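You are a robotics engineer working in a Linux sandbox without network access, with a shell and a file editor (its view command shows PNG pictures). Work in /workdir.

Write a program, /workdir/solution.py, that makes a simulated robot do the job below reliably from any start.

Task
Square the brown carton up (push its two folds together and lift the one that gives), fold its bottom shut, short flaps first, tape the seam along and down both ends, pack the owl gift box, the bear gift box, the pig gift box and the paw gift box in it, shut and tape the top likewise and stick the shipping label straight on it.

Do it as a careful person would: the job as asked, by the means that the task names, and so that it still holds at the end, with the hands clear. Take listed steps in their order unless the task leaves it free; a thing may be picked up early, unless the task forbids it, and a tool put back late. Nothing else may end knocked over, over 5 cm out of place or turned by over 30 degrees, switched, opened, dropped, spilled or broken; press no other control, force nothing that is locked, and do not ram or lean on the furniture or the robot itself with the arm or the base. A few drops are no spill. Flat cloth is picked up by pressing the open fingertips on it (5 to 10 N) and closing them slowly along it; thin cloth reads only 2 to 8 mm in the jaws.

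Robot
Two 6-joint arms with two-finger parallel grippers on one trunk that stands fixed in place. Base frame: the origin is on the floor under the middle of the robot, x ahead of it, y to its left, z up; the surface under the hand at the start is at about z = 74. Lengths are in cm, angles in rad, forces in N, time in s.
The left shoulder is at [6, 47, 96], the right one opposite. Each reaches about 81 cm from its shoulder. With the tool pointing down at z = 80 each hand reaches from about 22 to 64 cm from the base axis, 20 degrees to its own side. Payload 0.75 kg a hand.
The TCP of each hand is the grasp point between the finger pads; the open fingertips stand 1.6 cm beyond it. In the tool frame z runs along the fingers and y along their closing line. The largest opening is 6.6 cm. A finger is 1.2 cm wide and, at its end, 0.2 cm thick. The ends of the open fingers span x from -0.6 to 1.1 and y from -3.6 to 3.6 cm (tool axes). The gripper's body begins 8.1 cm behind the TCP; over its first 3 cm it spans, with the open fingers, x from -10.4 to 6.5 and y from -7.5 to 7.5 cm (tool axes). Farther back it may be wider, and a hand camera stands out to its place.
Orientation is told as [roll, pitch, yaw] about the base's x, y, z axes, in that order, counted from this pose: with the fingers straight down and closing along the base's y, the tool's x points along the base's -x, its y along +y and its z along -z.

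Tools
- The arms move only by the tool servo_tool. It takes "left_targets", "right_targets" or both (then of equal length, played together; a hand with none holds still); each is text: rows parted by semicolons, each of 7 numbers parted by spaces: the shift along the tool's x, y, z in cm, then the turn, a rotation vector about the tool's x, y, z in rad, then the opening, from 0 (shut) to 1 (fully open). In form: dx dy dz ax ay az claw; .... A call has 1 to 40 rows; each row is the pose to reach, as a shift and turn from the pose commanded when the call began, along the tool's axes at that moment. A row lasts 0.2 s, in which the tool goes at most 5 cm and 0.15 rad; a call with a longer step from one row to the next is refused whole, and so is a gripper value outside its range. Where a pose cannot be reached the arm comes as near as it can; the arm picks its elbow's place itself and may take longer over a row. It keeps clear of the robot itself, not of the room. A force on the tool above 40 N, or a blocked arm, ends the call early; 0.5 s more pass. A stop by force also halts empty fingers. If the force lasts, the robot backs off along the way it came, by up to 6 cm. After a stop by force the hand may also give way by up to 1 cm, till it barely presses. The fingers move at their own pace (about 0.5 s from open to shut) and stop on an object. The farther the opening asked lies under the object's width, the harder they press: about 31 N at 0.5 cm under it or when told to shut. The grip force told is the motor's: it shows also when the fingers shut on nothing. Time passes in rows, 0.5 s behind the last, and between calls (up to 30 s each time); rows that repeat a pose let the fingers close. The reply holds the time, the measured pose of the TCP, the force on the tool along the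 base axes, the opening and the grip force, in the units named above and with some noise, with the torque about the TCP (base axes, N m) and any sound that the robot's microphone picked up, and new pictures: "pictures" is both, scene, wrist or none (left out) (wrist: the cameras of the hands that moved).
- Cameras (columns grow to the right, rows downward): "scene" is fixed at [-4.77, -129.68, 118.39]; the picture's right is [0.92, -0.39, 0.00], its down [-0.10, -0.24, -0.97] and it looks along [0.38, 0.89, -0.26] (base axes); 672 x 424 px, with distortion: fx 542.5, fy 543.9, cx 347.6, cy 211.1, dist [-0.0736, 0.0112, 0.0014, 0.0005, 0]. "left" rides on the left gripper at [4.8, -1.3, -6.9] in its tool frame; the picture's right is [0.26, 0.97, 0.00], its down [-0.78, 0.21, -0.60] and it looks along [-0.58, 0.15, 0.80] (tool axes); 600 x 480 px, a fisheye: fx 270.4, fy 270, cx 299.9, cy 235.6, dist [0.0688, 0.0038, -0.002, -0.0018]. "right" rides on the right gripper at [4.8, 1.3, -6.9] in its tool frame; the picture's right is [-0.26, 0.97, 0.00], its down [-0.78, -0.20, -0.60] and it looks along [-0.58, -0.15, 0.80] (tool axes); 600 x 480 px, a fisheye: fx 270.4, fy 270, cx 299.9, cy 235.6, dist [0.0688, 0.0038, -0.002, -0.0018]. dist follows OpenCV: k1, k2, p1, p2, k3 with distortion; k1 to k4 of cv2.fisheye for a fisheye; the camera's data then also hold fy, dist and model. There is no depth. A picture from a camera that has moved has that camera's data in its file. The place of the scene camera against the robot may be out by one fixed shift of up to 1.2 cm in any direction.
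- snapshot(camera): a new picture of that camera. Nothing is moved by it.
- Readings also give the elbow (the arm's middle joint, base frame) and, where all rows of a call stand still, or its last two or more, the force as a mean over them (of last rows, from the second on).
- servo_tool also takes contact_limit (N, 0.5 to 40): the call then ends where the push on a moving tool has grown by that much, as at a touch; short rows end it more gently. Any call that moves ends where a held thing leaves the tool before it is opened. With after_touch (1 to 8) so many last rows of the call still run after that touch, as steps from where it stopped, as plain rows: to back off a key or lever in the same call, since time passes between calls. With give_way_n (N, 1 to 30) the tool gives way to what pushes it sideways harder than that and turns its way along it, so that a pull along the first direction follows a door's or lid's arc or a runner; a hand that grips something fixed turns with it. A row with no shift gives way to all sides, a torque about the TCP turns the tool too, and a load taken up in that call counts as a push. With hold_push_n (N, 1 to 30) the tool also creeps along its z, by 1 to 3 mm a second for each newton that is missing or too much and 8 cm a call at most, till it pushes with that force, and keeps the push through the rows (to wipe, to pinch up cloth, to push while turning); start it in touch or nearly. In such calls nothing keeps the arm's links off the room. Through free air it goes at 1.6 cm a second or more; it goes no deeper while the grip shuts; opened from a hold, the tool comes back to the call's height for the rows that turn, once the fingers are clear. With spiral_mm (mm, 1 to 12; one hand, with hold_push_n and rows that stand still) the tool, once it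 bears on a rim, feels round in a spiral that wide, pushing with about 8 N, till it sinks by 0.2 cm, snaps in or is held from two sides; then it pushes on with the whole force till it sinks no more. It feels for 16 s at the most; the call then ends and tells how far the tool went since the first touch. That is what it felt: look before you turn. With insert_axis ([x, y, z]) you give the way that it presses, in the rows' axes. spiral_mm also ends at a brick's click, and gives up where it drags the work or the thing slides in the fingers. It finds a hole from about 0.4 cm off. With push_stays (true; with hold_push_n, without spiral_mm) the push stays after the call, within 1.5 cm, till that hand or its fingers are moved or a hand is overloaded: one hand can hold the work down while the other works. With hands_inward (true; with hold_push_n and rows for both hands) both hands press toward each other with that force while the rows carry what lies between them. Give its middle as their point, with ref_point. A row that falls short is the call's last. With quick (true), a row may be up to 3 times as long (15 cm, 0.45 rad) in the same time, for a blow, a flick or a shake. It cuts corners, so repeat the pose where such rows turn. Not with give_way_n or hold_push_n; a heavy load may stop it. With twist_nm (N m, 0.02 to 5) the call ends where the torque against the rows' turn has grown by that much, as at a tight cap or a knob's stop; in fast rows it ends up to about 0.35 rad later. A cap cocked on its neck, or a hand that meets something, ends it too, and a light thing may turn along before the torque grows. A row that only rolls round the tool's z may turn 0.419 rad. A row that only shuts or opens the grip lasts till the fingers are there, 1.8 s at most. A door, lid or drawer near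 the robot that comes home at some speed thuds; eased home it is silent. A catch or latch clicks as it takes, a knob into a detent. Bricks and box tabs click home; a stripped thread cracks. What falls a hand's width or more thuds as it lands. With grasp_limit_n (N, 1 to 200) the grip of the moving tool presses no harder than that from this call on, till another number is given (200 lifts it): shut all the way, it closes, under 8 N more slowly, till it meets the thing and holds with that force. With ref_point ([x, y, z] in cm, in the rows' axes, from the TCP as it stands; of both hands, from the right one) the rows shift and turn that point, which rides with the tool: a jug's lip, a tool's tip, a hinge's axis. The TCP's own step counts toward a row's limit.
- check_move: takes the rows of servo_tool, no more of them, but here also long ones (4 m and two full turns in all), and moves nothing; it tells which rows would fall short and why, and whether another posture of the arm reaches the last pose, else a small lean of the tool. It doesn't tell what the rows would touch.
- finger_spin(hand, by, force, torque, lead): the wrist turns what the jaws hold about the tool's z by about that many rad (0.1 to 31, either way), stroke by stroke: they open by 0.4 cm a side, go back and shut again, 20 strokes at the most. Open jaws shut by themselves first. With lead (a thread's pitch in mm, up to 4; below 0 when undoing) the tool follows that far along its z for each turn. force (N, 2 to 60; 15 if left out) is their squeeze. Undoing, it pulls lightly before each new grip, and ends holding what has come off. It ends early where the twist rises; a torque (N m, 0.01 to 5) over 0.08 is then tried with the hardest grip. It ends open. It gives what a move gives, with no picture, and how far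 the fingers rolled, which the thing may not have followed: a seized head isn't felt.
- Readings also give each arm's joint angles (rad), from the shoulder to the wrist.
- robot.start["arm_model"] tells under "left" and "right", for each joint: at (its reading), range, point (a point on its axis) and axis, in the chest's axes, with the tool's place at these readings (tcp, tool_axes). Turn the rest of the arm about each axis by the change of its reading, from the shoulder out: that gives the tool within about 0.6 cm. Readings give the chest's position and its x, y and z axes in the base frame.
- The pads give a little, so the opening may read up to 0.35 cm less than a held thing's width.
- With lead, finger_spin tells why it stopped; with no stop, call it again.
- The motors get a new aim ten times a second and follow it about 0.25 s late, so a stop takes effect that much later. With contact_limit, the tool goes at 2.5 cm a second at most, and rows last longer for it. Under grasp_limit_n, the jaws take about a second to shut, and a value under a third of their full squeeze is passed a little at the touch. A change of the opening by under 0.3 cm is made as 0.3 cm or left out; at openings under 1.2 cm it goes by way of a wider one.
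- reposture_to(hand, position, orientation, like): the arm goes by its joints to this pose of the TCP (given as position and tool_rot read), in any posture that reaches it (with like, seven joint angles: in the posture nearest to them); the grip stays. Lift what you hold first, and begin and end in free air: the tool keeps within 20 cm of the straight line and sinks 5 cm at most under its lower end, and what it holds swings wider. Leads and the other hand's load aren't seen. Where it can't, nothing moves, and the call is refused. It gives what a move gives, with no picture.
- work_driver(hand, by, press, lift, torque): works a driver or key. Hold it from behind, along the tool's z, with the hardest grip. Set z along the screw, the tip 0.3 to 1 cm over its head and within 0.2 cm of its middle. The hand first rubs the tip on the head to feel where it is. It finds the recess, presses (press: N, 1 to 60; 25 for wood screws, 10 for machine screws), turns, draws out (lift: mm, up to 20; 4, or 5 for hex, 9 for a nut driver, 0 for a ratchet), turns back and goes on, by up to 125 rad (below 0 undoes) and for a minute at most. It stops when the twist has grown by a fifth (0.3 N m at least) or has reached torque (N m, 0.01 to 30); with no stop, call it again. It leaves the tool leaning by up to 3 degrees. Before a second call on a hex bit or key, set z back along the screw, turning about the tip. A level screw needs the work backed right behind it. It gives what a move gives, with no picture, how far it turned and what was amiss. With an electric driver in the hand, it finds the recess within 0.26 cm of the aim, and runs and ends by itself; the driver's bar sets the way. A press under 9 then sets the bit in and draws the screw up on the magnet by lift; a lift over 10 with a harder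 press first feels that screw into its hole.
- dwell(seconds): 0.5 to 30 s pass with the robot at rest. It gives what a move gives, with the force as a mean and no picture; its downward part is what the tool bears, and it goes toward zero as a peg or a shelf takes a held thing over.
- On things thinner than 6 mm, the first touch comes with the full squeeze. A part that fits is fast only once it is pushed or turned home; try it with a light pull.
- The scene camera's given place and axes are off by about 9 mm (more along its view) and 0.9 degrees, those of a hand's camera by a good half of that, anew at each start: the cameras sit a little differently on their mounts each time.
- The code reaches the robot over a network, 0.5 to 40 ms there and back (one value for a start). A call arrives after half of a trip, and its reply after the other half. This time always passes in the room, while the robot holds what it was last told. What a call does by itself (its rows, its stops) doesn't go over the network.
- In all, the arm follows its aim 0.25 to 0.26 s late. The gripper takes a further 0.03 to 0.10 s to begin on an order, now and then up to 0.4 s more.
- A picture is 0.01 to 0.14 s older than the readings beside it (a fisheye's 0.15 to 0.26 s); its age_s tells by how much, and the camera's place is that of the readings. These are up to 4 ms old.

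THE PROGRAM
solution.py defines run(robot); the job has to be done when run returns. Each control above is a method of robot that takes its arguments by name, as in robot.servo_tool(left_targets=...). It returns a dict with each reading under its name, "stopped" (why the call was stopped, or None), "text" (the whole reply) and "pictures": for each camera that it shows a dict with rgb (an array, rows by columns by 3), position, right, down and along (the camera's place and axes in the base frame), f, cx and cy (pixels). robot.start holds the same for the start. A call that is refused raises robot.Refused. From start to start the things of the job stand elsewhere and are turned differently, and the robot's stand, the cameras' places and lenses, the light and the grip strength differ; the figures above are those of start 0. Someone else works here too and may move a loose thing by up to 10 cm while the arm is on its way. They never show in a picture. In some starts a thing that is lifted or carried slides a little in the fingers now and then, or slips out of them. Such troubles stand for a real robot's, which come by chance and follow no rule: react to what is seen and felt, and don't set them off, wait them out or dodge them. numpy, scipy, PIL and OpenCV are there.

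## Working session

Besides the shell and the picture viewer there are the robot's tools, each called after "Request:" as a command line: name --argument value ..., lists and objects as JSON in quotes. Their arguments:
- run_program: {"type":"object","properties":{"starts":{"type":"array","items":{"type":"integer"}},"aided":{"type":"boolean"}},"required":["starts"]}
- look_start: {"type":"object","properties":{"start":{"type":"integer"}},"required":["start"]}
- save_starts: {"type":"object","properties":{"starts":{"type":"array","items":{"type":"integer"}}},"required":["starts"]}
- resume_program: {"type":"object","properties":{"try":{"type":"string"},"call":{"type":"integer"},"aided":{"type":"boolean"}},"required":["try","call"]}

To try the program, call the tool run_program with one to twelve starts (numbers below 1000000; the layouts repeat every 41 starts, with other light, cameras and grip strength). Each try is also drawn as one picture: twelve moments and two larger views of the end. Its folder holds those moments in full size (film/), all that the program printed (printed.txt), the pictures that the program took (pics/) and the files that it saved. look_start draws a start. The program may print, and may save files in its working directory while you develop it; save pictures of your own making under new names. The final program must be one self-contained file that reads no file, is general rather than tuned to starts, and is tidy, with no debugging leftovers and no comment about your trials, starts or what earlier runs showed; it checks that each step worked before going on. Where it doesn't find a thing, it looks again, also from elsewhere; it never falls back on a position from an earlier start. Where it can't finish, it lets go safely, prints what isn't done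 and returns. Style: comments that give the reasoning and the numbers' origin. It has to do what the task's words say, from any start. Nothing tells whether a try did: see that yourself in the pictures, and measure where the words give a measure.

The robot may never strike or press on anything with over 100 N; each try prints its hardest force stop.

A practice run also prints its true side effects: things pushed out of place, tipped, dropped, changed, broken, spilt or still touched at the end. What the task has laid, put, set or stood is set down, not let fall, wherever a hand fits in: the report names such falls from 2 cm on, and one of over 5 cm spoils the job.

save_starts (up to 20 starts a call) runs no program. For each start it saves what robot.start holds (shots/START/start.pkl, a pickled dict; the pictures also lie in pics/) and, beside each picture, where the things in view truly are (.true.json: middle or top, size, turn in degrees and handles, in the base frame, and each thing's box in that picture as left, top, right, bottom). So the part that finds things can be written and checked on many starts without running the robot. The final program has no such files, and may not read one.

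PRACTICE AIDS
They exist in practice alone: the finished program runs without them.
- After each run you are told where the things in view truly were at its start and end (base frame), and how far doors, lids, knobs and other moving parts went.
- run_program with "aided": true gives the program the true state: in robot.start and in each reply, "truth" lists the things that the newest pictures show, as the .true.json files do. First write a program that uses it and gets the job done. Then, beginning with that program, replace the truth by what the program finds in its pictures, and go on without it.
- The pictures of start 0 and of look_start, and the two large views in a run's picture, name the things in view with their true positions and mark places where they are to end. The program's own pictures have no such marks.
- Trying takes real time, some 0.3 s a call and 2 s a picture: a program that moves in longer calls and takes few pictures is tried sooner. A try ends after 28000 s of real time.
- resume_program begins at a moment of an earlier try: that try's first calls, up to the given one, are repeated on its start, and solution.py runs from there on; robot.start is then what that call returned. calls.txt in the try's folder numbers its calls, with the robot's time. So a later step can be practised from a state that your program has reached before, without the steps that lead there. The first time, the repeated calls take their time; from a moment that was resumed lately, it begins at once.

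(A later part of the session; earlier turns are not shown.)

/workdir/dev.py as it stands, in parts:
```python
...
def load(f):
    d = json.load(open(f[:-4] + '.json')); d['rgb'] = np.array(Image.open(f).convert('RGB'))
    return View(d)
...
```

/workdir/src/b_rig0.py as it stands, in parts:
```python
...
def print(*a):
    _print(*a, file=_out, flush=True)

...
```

View /workdir/tmp/a.png

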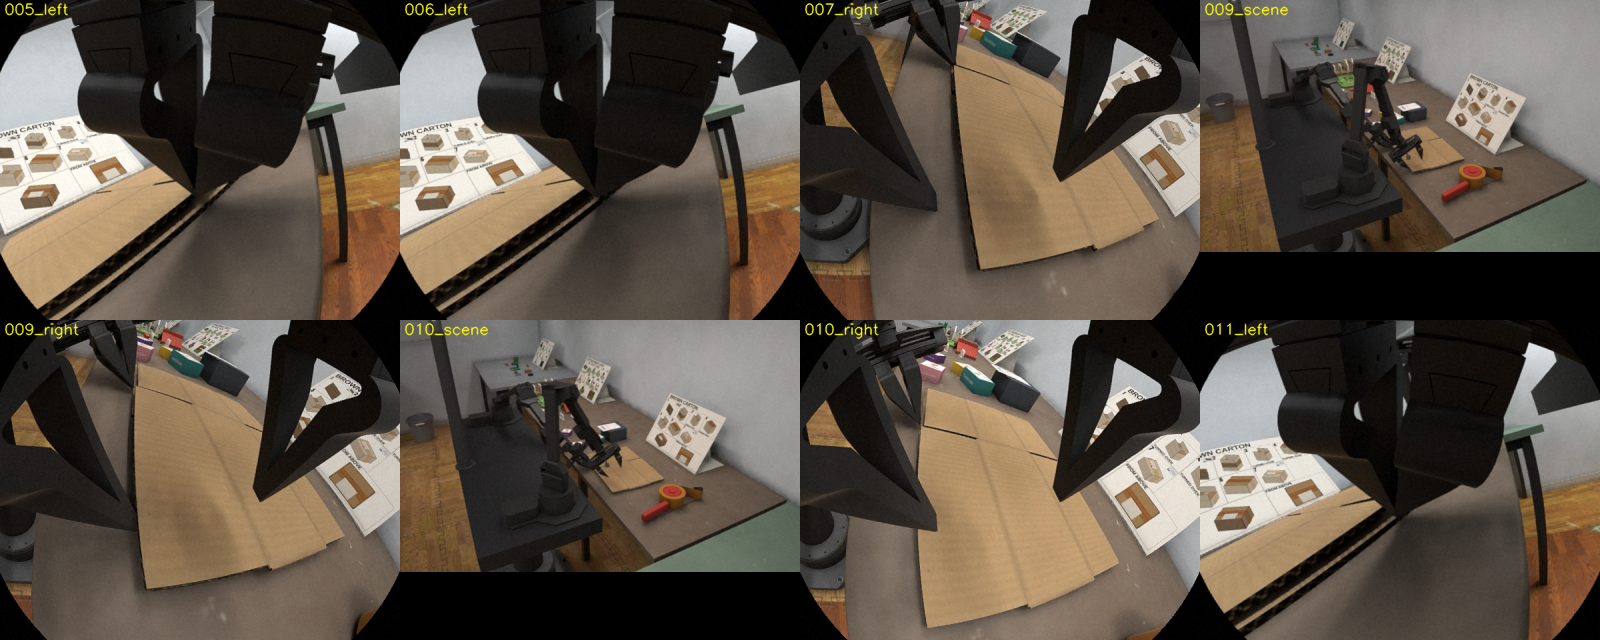

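```bash
cd /workdir && ls && cat src/a_base.py && cat src/b_rig0.py
```

```text
__pycache__
dev.py
dry.py
exp
mk.sh
o.sh
pics
runs
shots
solution.py
src
start0
tmp
import numpy as np
import cv2
from scipy.spatial.transform import Rotation
from scipy.optimize import least_squares
from scipy import ndimage
from scipy.spatial.distance import cdist

X, Y, Z = np.eye(3)
TABLE = 74.0
DOWN = np.diag([-1.0, 1.0, -1.0])   # tool axes at orientation [0, 0, 0]
rad, deg, norm = np.radians, np.degrees, np.linalg.norm

def vec(*a):
    return np.array(a, float)

def unit(v):
    return np.asarray(v, float) / norm(v)

def rot(axis, angle):
    return cv2.Rodrigues(unit(axis) * float(angle))[0]

def rot_of(v):
    return cv2.Rodrigues(np.array(v, float))[0]

def rotvec(R):
    return Rotation.from_matrix(R).as_rotvec()

def pose(p=(0, 0, 0), R=None):
    T = np.eye(4)
    T[:3, 3] = p
    if R is not None:
        T[:3, :3] = R
    return T

def inv(T):
    return pose(-T[:3, :3].T @ T[:3, 3], T[:3, :3].T)

def apply(T, p):
    return np.asarray(p, float) @ T[:3, :3].T + T[:3, 3]

def shifted(T, d):
    return pose(T[:3, 3] + d, T[:3, :3])

def blend(A, B, s):
    return pose(A[:3, 3] + s * (B[:3, 3] - A[:3, 3]),
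                A[:3, :3] @ rot_of(s * rotvec(A[:3, :3].T @ B[:3, :3])))

def gap(A, B):
    return norm(A[:3, 3] - B[:3, 3]), norm(rotvec(A[:3, :3].T @ B[:3, :3]))

def axes(z, x=None, y=None):
    z = unit(z)
    if x is not None:
        y = unit(np.cross(z, x))
    else:
        y = unit(np.asarray(y, float) - z * np.dot(y, z))
    return np.column_stack([np.cross(y, z), y, z])

def heading(a):
    return vec(np.cos(a), np.sin(a), 0)

def wrap(a):
    return (a + np.pi) % (2 * np.pi) - np.pi

# ---- kinematics
SHOULDER = {'left': vec(6, 47, 96), 'right': vec(6, -47, 96)}
MIRROR = {'left': -1.0, 'right': 1.0}
UPPER, BEND, FORE, HAND = np.hypot(30, 6), np.arctan2(6, 30), 30.0, 19.97
Q_LO = vec(-3.054, -1.815, 0.2, -3.054, -1.832, -3.054)
Q_HI = vec(3.054, 1.221, 3.106, 3.054, 2.199, 3.054)
FLANGE = rot(Y, -np.pi / 2) @ DOWN

def fk(side, q):
    m = MIRROR[side]
    R1 = rot(Z, m * q[0])
    elbow = SHOULDER[side] + R1 @ rot(Y, q[1]) @ vec(6, 0, 30)
    R3 = R1 @ rot(Y, q[1] + q[2] - np.pi / 2)
    wrist = elbow + FORE * R3[:, 0]
    R = R3 @ rot(X, m * q[3]) @ rot(Y, q[4]) @ rot(X, m * q[5]) @ FLANGE
    return pose(wrist + HAND * R[:, 2], R), elbow, wrist

def ik(side, T, flip=False):
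    m = MIRROR[side]
    w = T[:3, 3] - HAND * T[:3, 2] - SHOULDER[side]
    d = norm(w)
    c = (d * d - UPPER ** 2 - FORE ** 2) / (2 * UPPER * FORE)
    if abs(c) > 1:
        return None
    e = np.arccos(c)
    yaw = np.arctan2(w[1], w[0])
    lean = np.arctan2(np.hypot(w[0], w[1]), w[2]) - np.arctan2(FORE * np.sin(e), UPPER + FORE * c)
    R3 = rot(Z, yaw) @ rot(Y, lean + e - np.pi / 2)
    W = R3.T @ T[:3, :3] @ FLANGE.T
    s = -1.0 if flip else 1.0
    b = s * np.arccos(np.clip(W[0, 0], -1, 1))
    a = np.arctan2(s * W[1, 0], -s * W[2, 0])
    g = np.arctan2(s * W[0, 1], s * W[0, 2])
    return vec(m * yaw, lean - BEND, e + BEND, m * a, b, m * g)

def in_range(q, margin=0.0):
    return q is not None and bool(np.all(q > Q_LO + margin) and np.all(q < Q_HI - margin))

# ---- cameras
class View:
    def __init__(self, pic):
        self.rgb = pic['rgb']
        R = np.column_stack([pic['right'], pic['down'], pic['along']])
        u, _, vt = np.linalg.svd(R)
        self.T = pose(pic['position'], u @ vt)
        self.f = vec(pic['f'], pic.get('fy', pic['f']))
        self.c = vec(pic['cx'], pic['cy'])
        self.k = np.array(pic.get('dist', [0] * 5), float)
        self.fish = pic.get('model') == 'fisheye'

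    def project(self, P, T=None):
        p = apply(inv(self.T if T is None else T), P)
        k = self.k
        if self.fish:
            r = np.hypot(p[..., 0], p[..., 1]) + 1e-9
            t = np.minimum(np.arctan2(r, p[..., 2]), 1.5)
            t2 = t * t
            d = t * (1 + t2 * (k[0] + t2 * (k[1] + t2 * (k[2] + t2 * k[3]))))
            return p[..., :2] * (d / r)[..., None] * self.f + self.c
        x, y = (p[..., i] / np.maximum(p[..., 2], 1e-3) for i in (0, 1))
        r2 = np.minimum(x * x + y * y, 2.0)
        g = 1 + r2 * (k[0] + r2 * (k[1] + r2 * k[4]))
        return np.stack([x * g + 2 * k[2] * x * y + k[3] * (r2 + 2 * x * x),
                         y * g + k[2] * (r2 + 2 * y * y) + 2 * k[3] * x * y], -1) * self.f + self.c

    def rays(self, px, T=None):
        px = np.asarray(px, float)
        n = (px - self.c) / self.f
        k = self.k
        if self.fish:
            d = np.hypot(n[..., 0], n[..., 1]) + 1e-9
            t = np.linspace(0, 1.5, 300)
            t2 = t * t
            t = np.interp(d, t * (1 + t2 * (k[0] + t2 * (k[1] + t2 * (k[2] + t2 * k[3])))), t)
            r = np.concatenate([n * (np.sin(t) / d)[..., None], np.cos(t)[..., None]], -1)
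        else:
            u = cv2.undistortPoints(n.reshape(-1, 1, 2), np.eye(3), k).reshape(n.shape)
            r = np.concatenate([u, np.ones_like(u[..., :1])], -1)
            r /= norm(r, axis=-1, keepdims=True)
        return r @ (self.T if T is None else T)[:3, :3].T

    def on_level(self, px, z):
        r = self.rays(px)
        return self.T[:3, 3] + r * ((z - self.T[2, 3]) / r[..., 2:3])

def ik_near(side, T, q0):
    best = None
    for flip in (False, True):
        q = ik(side, T, flip)
        if q is not None:
            q[[3, 5]] = q0[[3, 5]] + wrap(q[[3, 5]] - q0[[3, 5]])
            if best is None or np.abs(q - q0).sum() < np.abs(best - q0).sum():
                best = q
    return best

# ---- body: balls (x, y, z, radius) in the tool frame
FINGER = np.array([[0, .3, 1.3, .32], [.5, .3, 1.3, .32], [-.2, .45, .3, .5], [.6, .45, .3, .5], [-.25, .8, -1, .8], [.65, .8, -1, .8],
                   [-.3, 1.25, -2.7, 1.25], [.7, 1.25, -2.7, 1.25], [-.4, 1.9, -5, 1.9], [.6, 1.9, -5, 1.9], [0, 2, -7.2, 2.1]])
PALM = np.array([[x, y, -9.4, 1.7] for x in (-.9, .9) for y in (-6.2, -3.7, -1.2, 1.2, 3.7, 6.2)] +
                [[0, 0, z, 3.1] for z in (-12, -14.5, -17)] + [[0, 0, -20, 3.3], [-4.5, 0, -12.5, 2], [-8.6, 0, -11.6, 2.8], [3.3, 0, -8.8, 1.5]])

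def hand_balls(side, claw):
    f = FINGER + [0, 3.3 * claw, 0, 0]
    return np.vstack([f, f * [1, -1, 1, 1], PALM, [5.3, 1.3 * MIRROR[side], -7.6, 1.4]])

def arm_balls(side, q, claw):
    T, elbow, wrist = fk(side, q)
    b = hand_balls(side, claw)
    b[:, :3] = apply(T, b[:, :3])
    knee = SHOULDER[side] + rot(Z, MIRROR[side] * q[0]) @ rot(Y, q[1]) @ vec(0, 0, 30)
    s = np.linspace(0, 1, 10)[:, None]
    rods = np.vstack([wrist + s * (elbow - wrist), knee + s * (SHOULDER[side] - knee)])
    return np.vstack([b, np.column_stack([rods, [3.2] * 4 + [2.4] * 5 + [3.6, 3.2] + [2.4] * 7 + [4.5] * 2])])

def block(centre, size, R=None):
    return pose(centre, R), np.array(size, float) / 2

def to_block(balls, blk):
    T, half = blk
    d = np.abs((balls[:, :3] - T[:3, 3]) @ T[:3, :3]) - half
    return norm(np.maximum(d, 0), axis=1) + np.minimum(d.max(axis=1), 0) - balls[:, 3]

def to_balls(a, b):
    return (cdist(a[:, :3], b[:, :3]) - a[:, 3:] - b[:, 3]).min(axis=1)

STAND = block([-2.5, 0, 80.3], [41, 120, 6])
import pickle, time
SIDES = ('left', 'right')
class Rig:
    def __init__(self, robot):
        self.robot = robot
        self.log = []
        self.n = 0
        self.take(robot.start)
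        self.cmd = dict(self.now)
        self.claw = {s: min(1.0, self.reply[s + '_width'] / 6.6) if self.reply[s + '_finger_force'] < 3 else 0.0 for s in SIDES}

        if robot.start['t'] > 0:
            import glob
            for f in sorted(glob.glob('/workdir/runs/*/cmds.pkl'))[::-1]:
                hit = [e for e in pickle.load(open(f, 'rb')) if e['t'] is not None and abs(e['t'] - robot.start['t']) < 0.35 and all(norm(np.array(e[s]) - self.now[s][:3, 3]) < 0.15 for s in SIDES)]
                if hit:
                    self.cmd, self.claw, self.mem = hit[-1]['cmd'], hit[-1]['claw'], hit[-1].get('mem', {})
                    print('restored', f, hit[-1]['n'])
                    break
            else:
                print('NOT RESTORED')

    mem = {}
    def take(self, r):
        self.reply = r
        self.now = {s: pose(r[s + '_position'], Rotation.from_euler('xyz', r[s + '_tool_rot']).as_matrix() @ DOWN) for s in SIDES}
        self.q = {s: np.delete(r[s + '_joint angles'], 2) for s in SIDES}
        self.truth = {t['name']: t for t in (r.get('truth') or [])} if not isinstance(r.get('truth'), dict) else {t['name']: t for t in r['truth']['things']}

    def play(self, tracks, **kw):
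        """tracks: side -> list of (pose, claw), one a row."""
        n = len(next(iter(tracks.values())))
        pics = kw.pop('pictures', None)
        for i in range(0, n, 40):
            args = dict(kw)
            if pics and i + 40 >= n:
                args['pictures'] = pics
            for s, tr in tracks.items():
                rows = []
                for T, c in tr[i:i + 40]:
                    D = inv(self.cmd[s]) @ T
                    rows.append(' '.join('%.4f' % v for v in (*D[:3, 3], *rotvec(D[:3, :3]), c)))
                args[s + '_targets'] = '; '.join(rows)
            t0 = time.time()
            before = dict(self.cmd)
            r = self.robot.servo_tool(**args)
            self.n += 1
            self.take(r)
            for s, tr in tracks.items():
                self.cmd[s], self.claw[s] = tr[i:i + 40][-1]
                e = self.now[s][:3, 3] - self.cmd[s][:3, 3]
                f = lambda a, n=1: ' '.join('%.*f' % (n, x) for x in a)
                print(f"#{self.n} t={r['t']:.0f} {s[0]} p={f(self.now[s][:3,3])} e={f(e)} er={deg(gap(self.now[s], self.cmd[s])[1]):.0f} F={f(r[s+'_wrist_force'],0)} w={r[s+'_width']}")
            self.log.append(dict(n=self.n, reply=r, cmd=dict(self.cmd), claw=dict(self.claw), mem=dict(self.mem)))
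            if r['stopped']:
                print('   STOPPED', r['stopped'].replace("the force on the tool changed by as much as was asked; the commanded pose now lies on the row's line, as far along as the tool got", 'touch'))
                import re
                m = re.search(r'row (\d+)', r['stopped'])
                for s, tr in tracks.items():
                    if m and "on the row's line" in r['stopped']:
                        P = [before[s]] + [t[0] for t in tr[i:i + 40]]
                        A, B = P[int(m[1]) - 1], P[int(m[1])]
                        d = B[:3, 3] - A[:3, 3]
                        f = np.dot(self.now[s][:3, 3] - A[:3, 3], d) / max(d @ d, 1e-6)
                        self.cmd[s] = blend(A, B, np.clip(f, -1, 1))
                    else:
                        self.cmd[s] = self.now[s]
                self.log[-1]['cmd'] = dict(self.cmd)
                return False
            for s in tracks:
                for k in r:
                    if k.startswith(s + ' hand '):
                        print('   NOTE', k, r[k])
                        self.cmd[s] = self.now[s]
            for k in r:
                if not (k.startswith('left') or k.startswith('right') or k in ('text', 'truth', 'pictures', 'chest axes', 'chest position', 't', 'stopped', 'stops so far')):
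                    print('   NOTE', k, r[k])
        return True

    def move(self, left=None, right=None, lc=None, rc=None, v=15.0, w=0.6, hold=0, **kw):
        goal = {s: (T if isinstance(T, list) else [T if T is not None else self.cmd[s]], c) for s, T, c in (('left', left, lc), ('right', right, rc)) if T is not None or c is not None}
        m = max(len(g[0]) for g in goal.values())
        tracks = {s: [] for s in goal}
        at = {s: self.cmd[s] for s in goal}
        for k in range(m):
            to = {s: g[0][min(k, len(g[0]) - 1)] for s, g in goal.items()}
            n = max(1, *(int(np.ceil(max(gap(at[s], to[s])[0] / (0.2 * v), gap(at[s], to[s])[1] / (0.2 * w)) - 1e-6)) for s in goal))
            for s, g in goal.items():
                c = self.claw[s] if g[1] is None else g[1]
                tracks[s] += [(blend(at[s], to[s], (i + 1) / n), c) for i in range(n)]
            at = to
        for s in tracks:
            tracks[s] += [tracks[s][-1]] * hold
        return self.play(tracks, **kw)

    def snap(self, cam):
        t0 = time.time()
        r = self.robot.snapshot(camera=cam)
        self.n += 1
        self.log.append(dict(n=self.n, reply=r, cmd=dict(self.cmd), claw=dict(self.claw), mem=dict(self.mem)))
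        tr = r.get('truth') or []
        self.truth = {t['name']: t for t in (tr['things'] if isinstance(tr, dict) else tr)}
        return View(r['pictures'][cam])

def run(robot):
    np.set_printoptions(suppress=True, linewidth=200)
    rig = Rig(robot)
    try:
        main(rig)
    finally:
        pickle.dump([dict(n=e['n'], t=e['reply'].get('t') if 'left_position' in e['reply'] else None, cmd=e['cmd'], claw=e['claw'], mem=e['mem'], **{s: e['reply'].get(s + '_position') for s in SIDES}) for e in rig.log], open('cmds.pkl', 'wb'))
        for e in rig.log:
            e['reply'] = {k: v for k, v in e['reply'].items() if k != 'pictures'}
        pickle.dump(rig.log, open('log.pkl', 'wb'))

def mount(side):
    s = MIRROR[side]
    u, _, vt = np.linalg.svd(np.array([[-0.26 * s, 0.97, 0], [-0.78, -0.205 * s, -0.60], [-0.58, -0.15 * s, 0.80]]).T)
    return pose([4.8, 1.3 * s, -6.9], u @ vt)

def aim(side, c, az, el, d, off=20):
    """camera d from c, seeing it along azimuth az, el below level; c lies `off` degrees from the tool's z."""
    look = heading(rad(az)) * np.cos(rad(el)) - Z * np.sin(rad(el))
    R = rot(Z, rad(az)) @ rot(Y, rad(el + off - 90)) @ DOWN
    return pose(np.array(c) - d * look - R @ mount(side)[:3, 3], R)

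def tool(tip, az=0, lean=0, roll=0, ext=1.6):
    """fingertips at tip, pointing `lean` degrees from straight down toward azimuth az; roll about the fingers (ccw from above)."""
    R = rot(Z, rad(az)) @ rot(Y, -rad(lean)) @ rot(Z, rad(roll)) @ DOWN
    return pose(np.array(tip, float) - ext * R[:, 2], R)

def state(g):
    t = g.truth
    s = ' '.join(f"{''.join(w[0] for w in k.split()[2:])}={t[k]['now']:.0f}" for k in sorted(t, key=lambda k: k.split()[:1:-1]) if 'now' in t[k])
    c = t.get('brown carton'); i = t.get('brown carton inside')
    print('   TRUTH', s, c and (c['centre'], c['yaw'], c['tilt']), i and (i['top'], i['yaw']))

_out = open('out.txt', 'w')
_print = print
def print(*a):
    _print(*a, file=_out, flush=True)

def true_flat(g):
    """frame at the front wall's middle on the table: x toward the top flaps, y toward the left fold"""
    b = g.truth['brown carton back wall']
    y = unit((np.array(b['centre']) - b['pivot']) * [1, 1, 0]); x = np.cross(y, Z)
    c = np.array(g.truth['brown carton inside']['top']) + 4.5 * x
    return pose([c[0], c[1], 74], np.column_stack([x, y, Z]))

def go(g, left=None, right=None, lc=None, rc=None, flip=None, **kw):
    """free move, straight in joint space"""
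    goal = {s: (T, c) for s, T, c in (('left', left, lc), ('right', right, rc)) if T is not None}
    Q = {}; n = 1
    for s, (T, c) in list(goal.items()):
        q0 = ik_near(s, g.cmd[s], g.q[s])
        q1 = [q for q in (ik(s, T, f) for f in ((False, True) if not flip or s not in flip else (flip[s],))) if in_range(q)]
        assert q1, ('no ik', s, ik(s, T))
        q1 = min(q1, key=lambda q: np.abs(q - q0).sum())
        if q0[4] * q1[4] < 0:
            r = g.robot.reposture_to(hand=s, position=list(T[:3, 3]), orientation=list(Rotation.from_matrix(T[:3, :3] @ DOWN).as_euler('xyz')), like=list(np.insert(q1, 2, 0)))
            g.take(r); g.n += 1; g.cmd[s] = T; q0 = q1
            print(f'#{g.n} reposture', s, g.q[s], q1.round(2), r['stopped'], gap(g.now[s], T))
        Q[s] = q0, q1
        P = [fk(s, q0 + (q1 - q0) * f)[0] for f in np.linspace(0, 1, 21)]
        n = max(n, int(np.ceil(20 * max(max(gap(a, b)[0] / 4, gap(a, b)[1] / 0.14) for a, b in zip(P, P[1:])))), int(np.abs(q1 - q0).max() / 0.2))
    return g.play({s: [(fk(s, q0 + (q1 - q0) * (i + 1) / n)[0], g.claw[s] if goal[s][1] is None else goal[s][1]) for i in range(n)] for s, (q0, q1) in Q.items()}, **kw)
```

```bash
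cd /workdir && cat dev.py && cat dry.py && cat mk.sh o.sh && cat exp/e3.py && cat exp/e7.py
```

```text
import pickle, glob, json, sys, os
exec(open('/workdir/src/a_base.py').read())
from PIL import Image
np.set_printoptions(suppress=True, linewidth=200, precision=2)
def last(k=1):
    return sorted(glob.glob('/workdir/runs/*'), key=lambda p:int(os.path.basename(p).split('_')[0]))[-k]
def rdir(n):
    return last() if n is None else glob.glob('/workdir/runs/%03d_*' % int(n))[0]
def load(f):
    d = json.load(open(f[:-4] + '.json')); d['rgb'] = np.array(Image.open(f).convert('RGB'))
    return View(d)
def pics(n=None, cam=''):
    return sorted(glob.glob(rdir(n) + f'/pics/*{cam}.png'), key=lambda p:int(os.path.basename(p).split('_')[0]))
def log(n=None):
    return pickle.load(open(rdir(n) + '/log.pkl', 'rb'))
def sheet(ims, out='/workdir/tmp/a.png', cols=3, w=600, names=None):
    o = []
    for k, im in enumerate(ims):
        name = names[k] if names else ''
        if isinstance(im, str):
            name = name or os.path.basename(im)[:-4]
            f = im; im = np.array(Image.open(im).convert('RGB'))
            if f.endswith('left.png') or f.endswith('right.png'): im = im[::-1, ::-1]
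        im = cv2.resize(np.ascontiguousarray(im), (w, int(im.shape[0] * w / im.shape[1])), interpolation=cv2.INTER_AREA if w < im.shape[1] else cv2.INTER_CUBIC)
        cv2.putText(im, name, (4, 14), 0, 0.5, (255, 255, 0), 1, cv2.LINE_AA)
        o.append(im)
    rows = [o[i:i + cols] for i in range(0, len(o), cols)]
    hs = [max(i.shape[0] for i in r) for r in rows]
    W = np.zeros((sum(hs), w * min(cols, len(o)), 3), np.uint8); y = 0
    for r, h in zip(rows, hs):
        for k, im in enumerate(r): W[y:y + im.shape[0], k * w:(k + 1) * w] = im
        y += h
    Image.fromarray(W).save(out)
def top(v, z, x0, x1, y0, y1, s=10, grid=5):
    xs = x1 - (np.arange(int((x1 - x0) * s)) + .5) / s; ys = y1 - (np.arange(int((y1 - y0) * s)) + .5) / s
    P = np.stack([*np.meshgrid(xs, ys, indexing='ij'), np.full((len(xs), len(ys)), z)], -1)
    uv = v.project(P).astype(np.float32)
    im = cv2.remap(v.rgb, uv[..., 0], uv[..., 1], cv2.INTER_CUBIC)
    if grid:
        for x in range(int(np.ceil(x0 / grid)) * grid, int(x1) + 1, grid):
            cv2.putText(im, str(x), (0, int((x1 - x) * s)), 0, .4, (255, 255, 0), 1)
            for y in range(int(np.ceil(y0 / grid)) * grid, int(y1) + 1, grid):
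                cv2.drawMarker(im, (int((y1 - y) * s), int((x1 - x) * s)), (0, 255, 0), 0, 5)
                cv2.putText(im, str(y), (int((y1 - y) * s), im.shape[0] - 3), 0, .4, (255, 255, 0), 1)
    return im
if __name__ == '__main__':
    a = sys.argv[1:]
    cam = a[0] if a else ''
    if cam == 'all': cam = ''
    fs = [f for f in pics(None, cam) if not os.path.basename(f).startswith('000')]
    if len(a) > 3: fs = eval('fs[%s]' % a[3])
    sheet(fs, cols=int(a[1]) if len(a) > 1 else 3, w=int(a[2]) if len(a) > 2 else 500)
"""dry.py START | dry.py RUN CALL(log n): run solution.py on an ideal robot, report limits and near collisions"""
import sys, os, pickle, json, glob
import numpy as np
os.chdir('/workdir/tmp')
ns = {}
exec(open('/workdir/solution.py').read(), ns); globals().update({k: v for k, v in ns.items() if k != 'print' and not k.startswith('__')})
class Fake:
    class Refused(Exception): pass
    def __init__(s, start):
        s.start = start; s.n = 0
        s.q = {a: np.delete(start[a + '_joint angles'], 2) for a in SIDES}
        s.T = {a: pose(start[a + '_position'], Rotation.from_euler('xyz', start[a + '_tool_rot']).as_matrix() @ DOWN) for a in SIDES}
        s.c = {a: start[a + '_width'] / 6.6 for a in SIDES}; s.t = start['t']; s.hist = []
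    def reply(s):
        r = dict(s.start); r['t'] = s.t; r['stopped'] = None
        for k in list(r):
            if ' hand ' in k: del r[k]
        for a in SIDES:
            r[a + '_position'] = list(s.T[a][:3, 3]); r[a + '_tool_rot'] = list(Rotation.from_matrix(s.T[a][:3, :3] @ DOWN).as_euler('xyz'))
            r[a + '_joint angles'] = list(np.insert(s.q[a], 2, 0)); r[a + '_width'] = s.c[a] * 6.6
        return r
    def snapshot(s, camera): s.n += 1; return s.reply()
    def dwell(s, seconds): s.n += 1; return s.reply()
    def reposture_to(s, hand, position, orientation, like):
        s.n += 1; s.q[hand] = np.delete(like, 2); s.T[hand] = fk(hand, s.q[hand])[0]; print(f'#{s.n} reposture {hand}'); return s.reply()
    def servo_tool(s, **kw):
        s.n += 1
        rows = {a: [[float(x) for x in r.split()] for r in kw[a + '_targets'].split(';')] for a in SIDES if a + '_targets' in kw}
        T0 = dict(s.T); w = {}
        def note(k, v, i):
            if k not in w or v < w[k][0]: w[k] = (round(float(v), 2), i)
        n = len(next(iter(rows.values())))
        for i in range(n):
            for a in rows:
                r = rows[a][i]; T = T0[a] @ pose(r[:3], rot_of(r[3:6]))
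                d = gap(T, s.T[a]); assert d[0] <= 5 and d[1] <= .15 or kw.get('quick'), (s.n, i, d)
                s.T[a] = T; s.c[a] = r[6]; q = ik_near(a, T, s.q[a])
                if q is None: note(a + ' far', -1, i); continue
                if np.abs(q - s.q[a]).max() > .5: note(a + ' jump', -np.abs(q - s.q[a]).max(), i)
                s.q[a] = q; m = np.minimum(q - Q_LO, Q_HI - q)
                if m.min() < .04: note(f'{a} q{m.argmin()}', m.min(), i)
            B = {a: arm_balls(a, s.q[a], s.c[a]) for a in SIDES}
            d = to_balls(B['left'], B['right']).min()
            if d < 2: note('arms', d, i)
            for a in rows:
                d = to_block(B[a], STAND).min()
                if d < 1.5: note(a + ' stand', d, i)
                d = (B[a][22:, 2] - B[a][22:, 3]).min() - 74
                if d < 1: note(a + ' table', d, i)
        s.t += .2 * n + .5; s.hist.append((s.n, dict(s.q), dict(s.c)))
        if w or '-v' in sys.argv: print(f'#{s.n} rows={n}', w, *[(a[0], s.q[a].round(2).tolist()) for a in rows])
        return s.reply()
a = [x for x in sys.argv[1:] if x != '-v']
base = pickle.load(open(f'/workdir/shots/{int(a[0]) % 41 if len(a) == 1 else 0}/start.pkl', 'rb'))
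if len(a) == 1:
    base['truth'] = sum([json.load(open(f))['things'] for f in glob.glob(f'/workdir/shots/{int(a[0]) % 41}/pics/*.true.json')], [])
    f = Fake(base)
else:
    L = pickle.load(open(glob.glob('/workdir/runs/%03d_*' % int(a[0]))[0] + '/log.pkl', 'rb'))
    tr = {}
    for e in L:
        if e['n'] <= int(a[1]):
            for t in e['reply'].get('truth') or []: tr[t['name']] = t
            if 'left_position' in e['reply']: last = e
    st = dict(last['reply']); st['pictures'] = base['pictures']; st['truth'] = list(tr.values())
    f = Fake(st); f.T = dict(last['cmd'])
try: run(f)
finally:
    print('dry end', f.n, 'calls', round(f.t), 's'); pickle.dump(f.hist, open('hist.pkl', 'wb'))
#!/bin/bash
cd /workdir; cat src/a_base.py src/b_rig0.py "$@" > solution.py; python3 -m py_compile solution.py
#!/bin/bash
cd /workdir; cat $(ls -dt runs/* | head -1)/out.txt
def square(g, upto, stops):
    g.move(left=tool([41.5, -10, 84], -75, 40, -15), right=tool([41.5, -53, 82], 90, 0, 0), lc=0.6, rc=0.5)
    g.move(left=tool([41.5, -11, 76], -75, 40, -15), right=tool([41.5, -52, 74.2], 90, 0, 0), v=5)
    g.move(left=tool([41.5, -11, 72], -75, 40, -15), contact_limit=5)
    g.move(left=shifted(g.cmd['left'], [0, 0, -0.6]), v=2)
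    g.move(right=shifted(g.cmd['right'], [0, 6, 0]), contact_limit=9, pictures='wrist')
    T0 = g.cmd['right']
    F0 = vec(41.5, T0[1, 3] + 0.6, 74.9)
    def R(th, push=1.5):
        lean = np.interp(th, [0, 30, 90, 130], [0, 0, -15, -25])
        C = F0 + vec(0, 16.2, -0.6)
        F = C + 16.2 * vec(0, -np.cos(rad(th)), np.sin(rad(th)))
        F = F + push * unit(C + vec(0, 22, 0) - F)
        return pose(F, rot(X, rad(lean))) @ pose(-F0) @ T0
    g.move(right=R(2), v=3)
    for a, b in zip(stops, stops[1:]):
        g.move(right=[R(t) for t in np.linspace(a, b, 8)[1:]], v=5, pictures='scene')
        state(g)
    return R
def main(g):
    R = square(g, 90, [2, 20, 50, 85])
    g.move(right=shifted(R(85), [0, -8, 0]), v=5, pictures='scene'); state(g)
    g.move(right=g.cmd['right'], hold=20, pictures='scene'); state(g)
def main(g):
    C = true_flat(g)
    def P(p, side_lean, lean, claw, roll):
        R = rot(X, -rad(side_lean)) @ rot(Y, -rad(lean)) @ rot(Z, rad(roll)) @ DOWN
        out = R[:, 1] * np.sign(-R[0, 1])
        return C @ pose(np.array(p) - 1.6 * R[:, 2] - 3.3 * claw * out - R[:, 0] * (0.8 if R[2, 0] < 0 else -0.3), R)
    L = lambda *p: P(p, 35, 35, 0, -90)
    R = lambda *p: P(p, 0, 30, 1, 90)
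    go(g, left=L(-14.5, -2, 3), right=R(-14.5, -23, 3), lc=0)
    g.move(left=L(-14.5, -2, -1.5), contact_limit=4)
    g.move(left=L(-14.5, -2, 1.2), right=R(-14.5, -23, 0.2), v=3)
    g.move(left=L(-12.0, -2, 0.5), v=2, pictures='wrist')
    g.move(left=L(-11.8, -2, -1.3), v=2, pictures='wrist')
    g.move(right=R(-11.7, -23, 0.2), v=2, pictures='wrist')
    for z, y in ((2, -22.9), (7, -21.4)):
        g.move(right=R(-11.5, y, z), v=3, pictures='both'); state(g)
    g.snap('left')
```

View /workdir/start0/pics/000_scene.png

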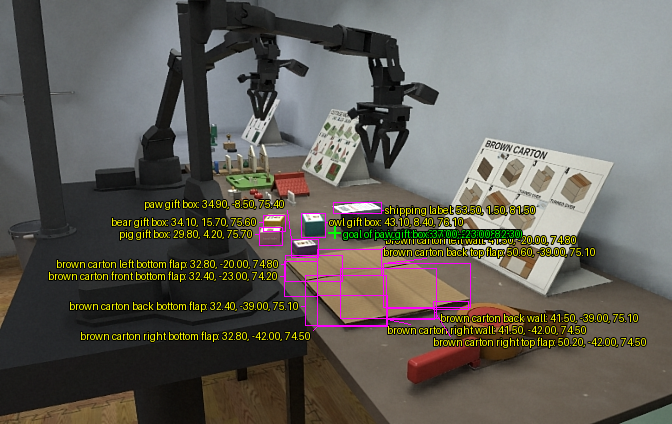

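```bash
cd /workdir && ls runs tmp pics | head -80 && python3 -c "
import json
d=json.load(open('shots/0/pics/000_scene.true.json'))
for t in d['things']: print(t)
"
```

```text
pics:

runs:
003_start0
004_start0
005_start0
006_start0
007_start0
008_start0
009_start39
010_start16
011_start16
012_start18
013_start18

tmp:
a.png
b.png
c.png
cmds.pkl
dump.py
hist.pkl
log.pkl
out.txt
t.py
{'name': 'owl gift box', 'centre': [43.1, 8.4, 76.1], 'size': [9.2, 5.4, 4.2], 'yaw': -102.0, 'tilt': 0, 'foot_top_z': [74.0, 78.2], 'box': [301, 213, 325, 237]}
{'name': 'brown carton inside', 'top': [37.0, -23.0, 82.3], 'size': [20.8, 14.8], 'yaw': -90.0}
{'name': 'bear gift box', 'centre': [34.1, 15.7, 75.6], 'size': [7.0, 5.0, 3.2], 'yaw': -117.0, 'tilt': 0, 'foot_top_z': [74.0, 77.2], 'box': [263, 215, 285, 231]}
{'name': 'pig gift box', 'centre': [29.8, 4.2, 75.7], 'size': [5.2, 5.2, 3.4], 'yaw': 160.0, 'tilt': 0, 'foot_top_z': [74.0, 77.4], 'box': [259, 227, 282, 245]}
{'name': 'paw gift box', 'centre': [34.9, -8.5, 75.4], 'size': [5.2, 5.2, 2.8], 'yaw': 88.0, 'tilt': 0, 'foot_top_z': [74.0, 76.8], 'box': [291, 239, 318, 257]}
{'name': 'shipping label', 'centre': [53.5, 1.5, 81.5], 'size': [7.6, 11.4, 0.0], 'yaw': -90.0, 'tilt': 0, 'foot_top_z': [81.4, 81.6], 'box': [333, 202, 381, 213]}
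{'name': 'brown carton back wall', 'centre': [41.5, -39.0, 75.1], 'moves': 'turns', 'axis': [-1.0, 0.0, 0.0], 'pivot': [41.5, -50.0, 74.9], 'now': 178.0, 'shut_open': [90.0, 0.0], 'box': [340, 268, 436, 318]}
{'name': 'brown carton right wall', 'centre': [41.5, -42.0, 74.5], 'moves': 'turns', 'axis': [-1.0, 0.0, 0.0], 'pivot': [41.5, -34.0, 74.3], 'now': 2.0, 'shut_open': [90.0, 0.0], 'box': [387, 308, 434, 319]}
{'name': 'brown carton back bottom flap', 'centre': [32.4, -39.0, 75.1], 'handles': [[29.1, -42.6, 75.1]], 'moves': 'turns', 'axis': [0.0, -1.0, 0.0], 'pivot': [36.4, -39.0, 75.1], 'now': 0.0, 'shut_open': [90.0, 0.0], 'box': [305, 275, 386, 325]}
{'name': 'brown carton back top flap', 'centre': [50.6, -39.0, 75.1], 'handles': [[53.9, -39.0, 75.1]], 'moves': 'turns', 'axis': [0.0, 1.0, 0.0], 'pivot': [46.6, -39.0, 75.1], 'now': 0.0, 'shut_open': [90.0, 0.0], 'box': [383, 263, 470, 307]}
{'name': 'brown carton right bottom flap', 'centre': [32.8, -42.0, 74.5], 'handles': [[29.5, -39.4, 74.4]], 'moves': 'turns', 'axis': [0.0, 1.0, -0.03], 'pivot': [36.8, -42.0, 74.5], 'now': -0.0, 'shut_open': [90.0, 0.0], 'box': [317, 295, 387, 326]}
{'name': 'brown carton right top flap', 'centre': [50.2, -42.0, 74.5], 'handles': [[53.5, -42.0, 74.5]], 'moves': 'turns', 'axis': [0.0, -1.0, 0.03], 'pivot': [46.2, -42.0, 74.5], 'now': -0.0, 'shut_open': [90.0, 0.0], 'box': [433, 301, 468, 309]}
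{'name': 'brown carton front bottom flap', 'centre': [32.4, -23.0, 74.2], 'handles': [[29.1, -19.4, 74.2]], 'moves': 'turns', 'axis': [0.0, 1.0, 0.0], 'pivot': [36.4, -23.0, 74.2], 'now': 0.0, 'shut_open': [90.0, 0.0], 'box': [284, 261, 317, 296]}
{'name': 'brown carton left wall', 'centre': [41.5, -20.0, 74.8], 'moves': 'turns', 'axis': [-1.0, 0.0, 0.0], 'pivot': [41.5, -28.0, 74.9], 'now': 2.0, 'shut_open': [90.0, 0.0], 'box': [317, 249, 381, 275]}
{'name': 'brown carton front top flap', 'centre': [50.6, -23.0, 74.2], 'handles': [[53.9, -23.0, 74.2]], 'moves': 'turns', 'axis': [0.0, -1.0, 0.0], 'pivot': [46.6, -23.0, 74.2], 'now': 0.0, 'shut_open': [90.0, 0.0]}
{'name': 'brown carton left bottom flap', 'centre': [32.8, -20.0, 74.8], 'handles': [[29.5, -22.6, 74.9]], 'moves': 'turns', 'axis': [0.0, -1.0, 0.03], 'pivot': [36.8, -20.0, 74.8], 'now': 0.0, 'shut_open': [90.0, 0.0], 'box': [285, 255, 342, 281]}
```

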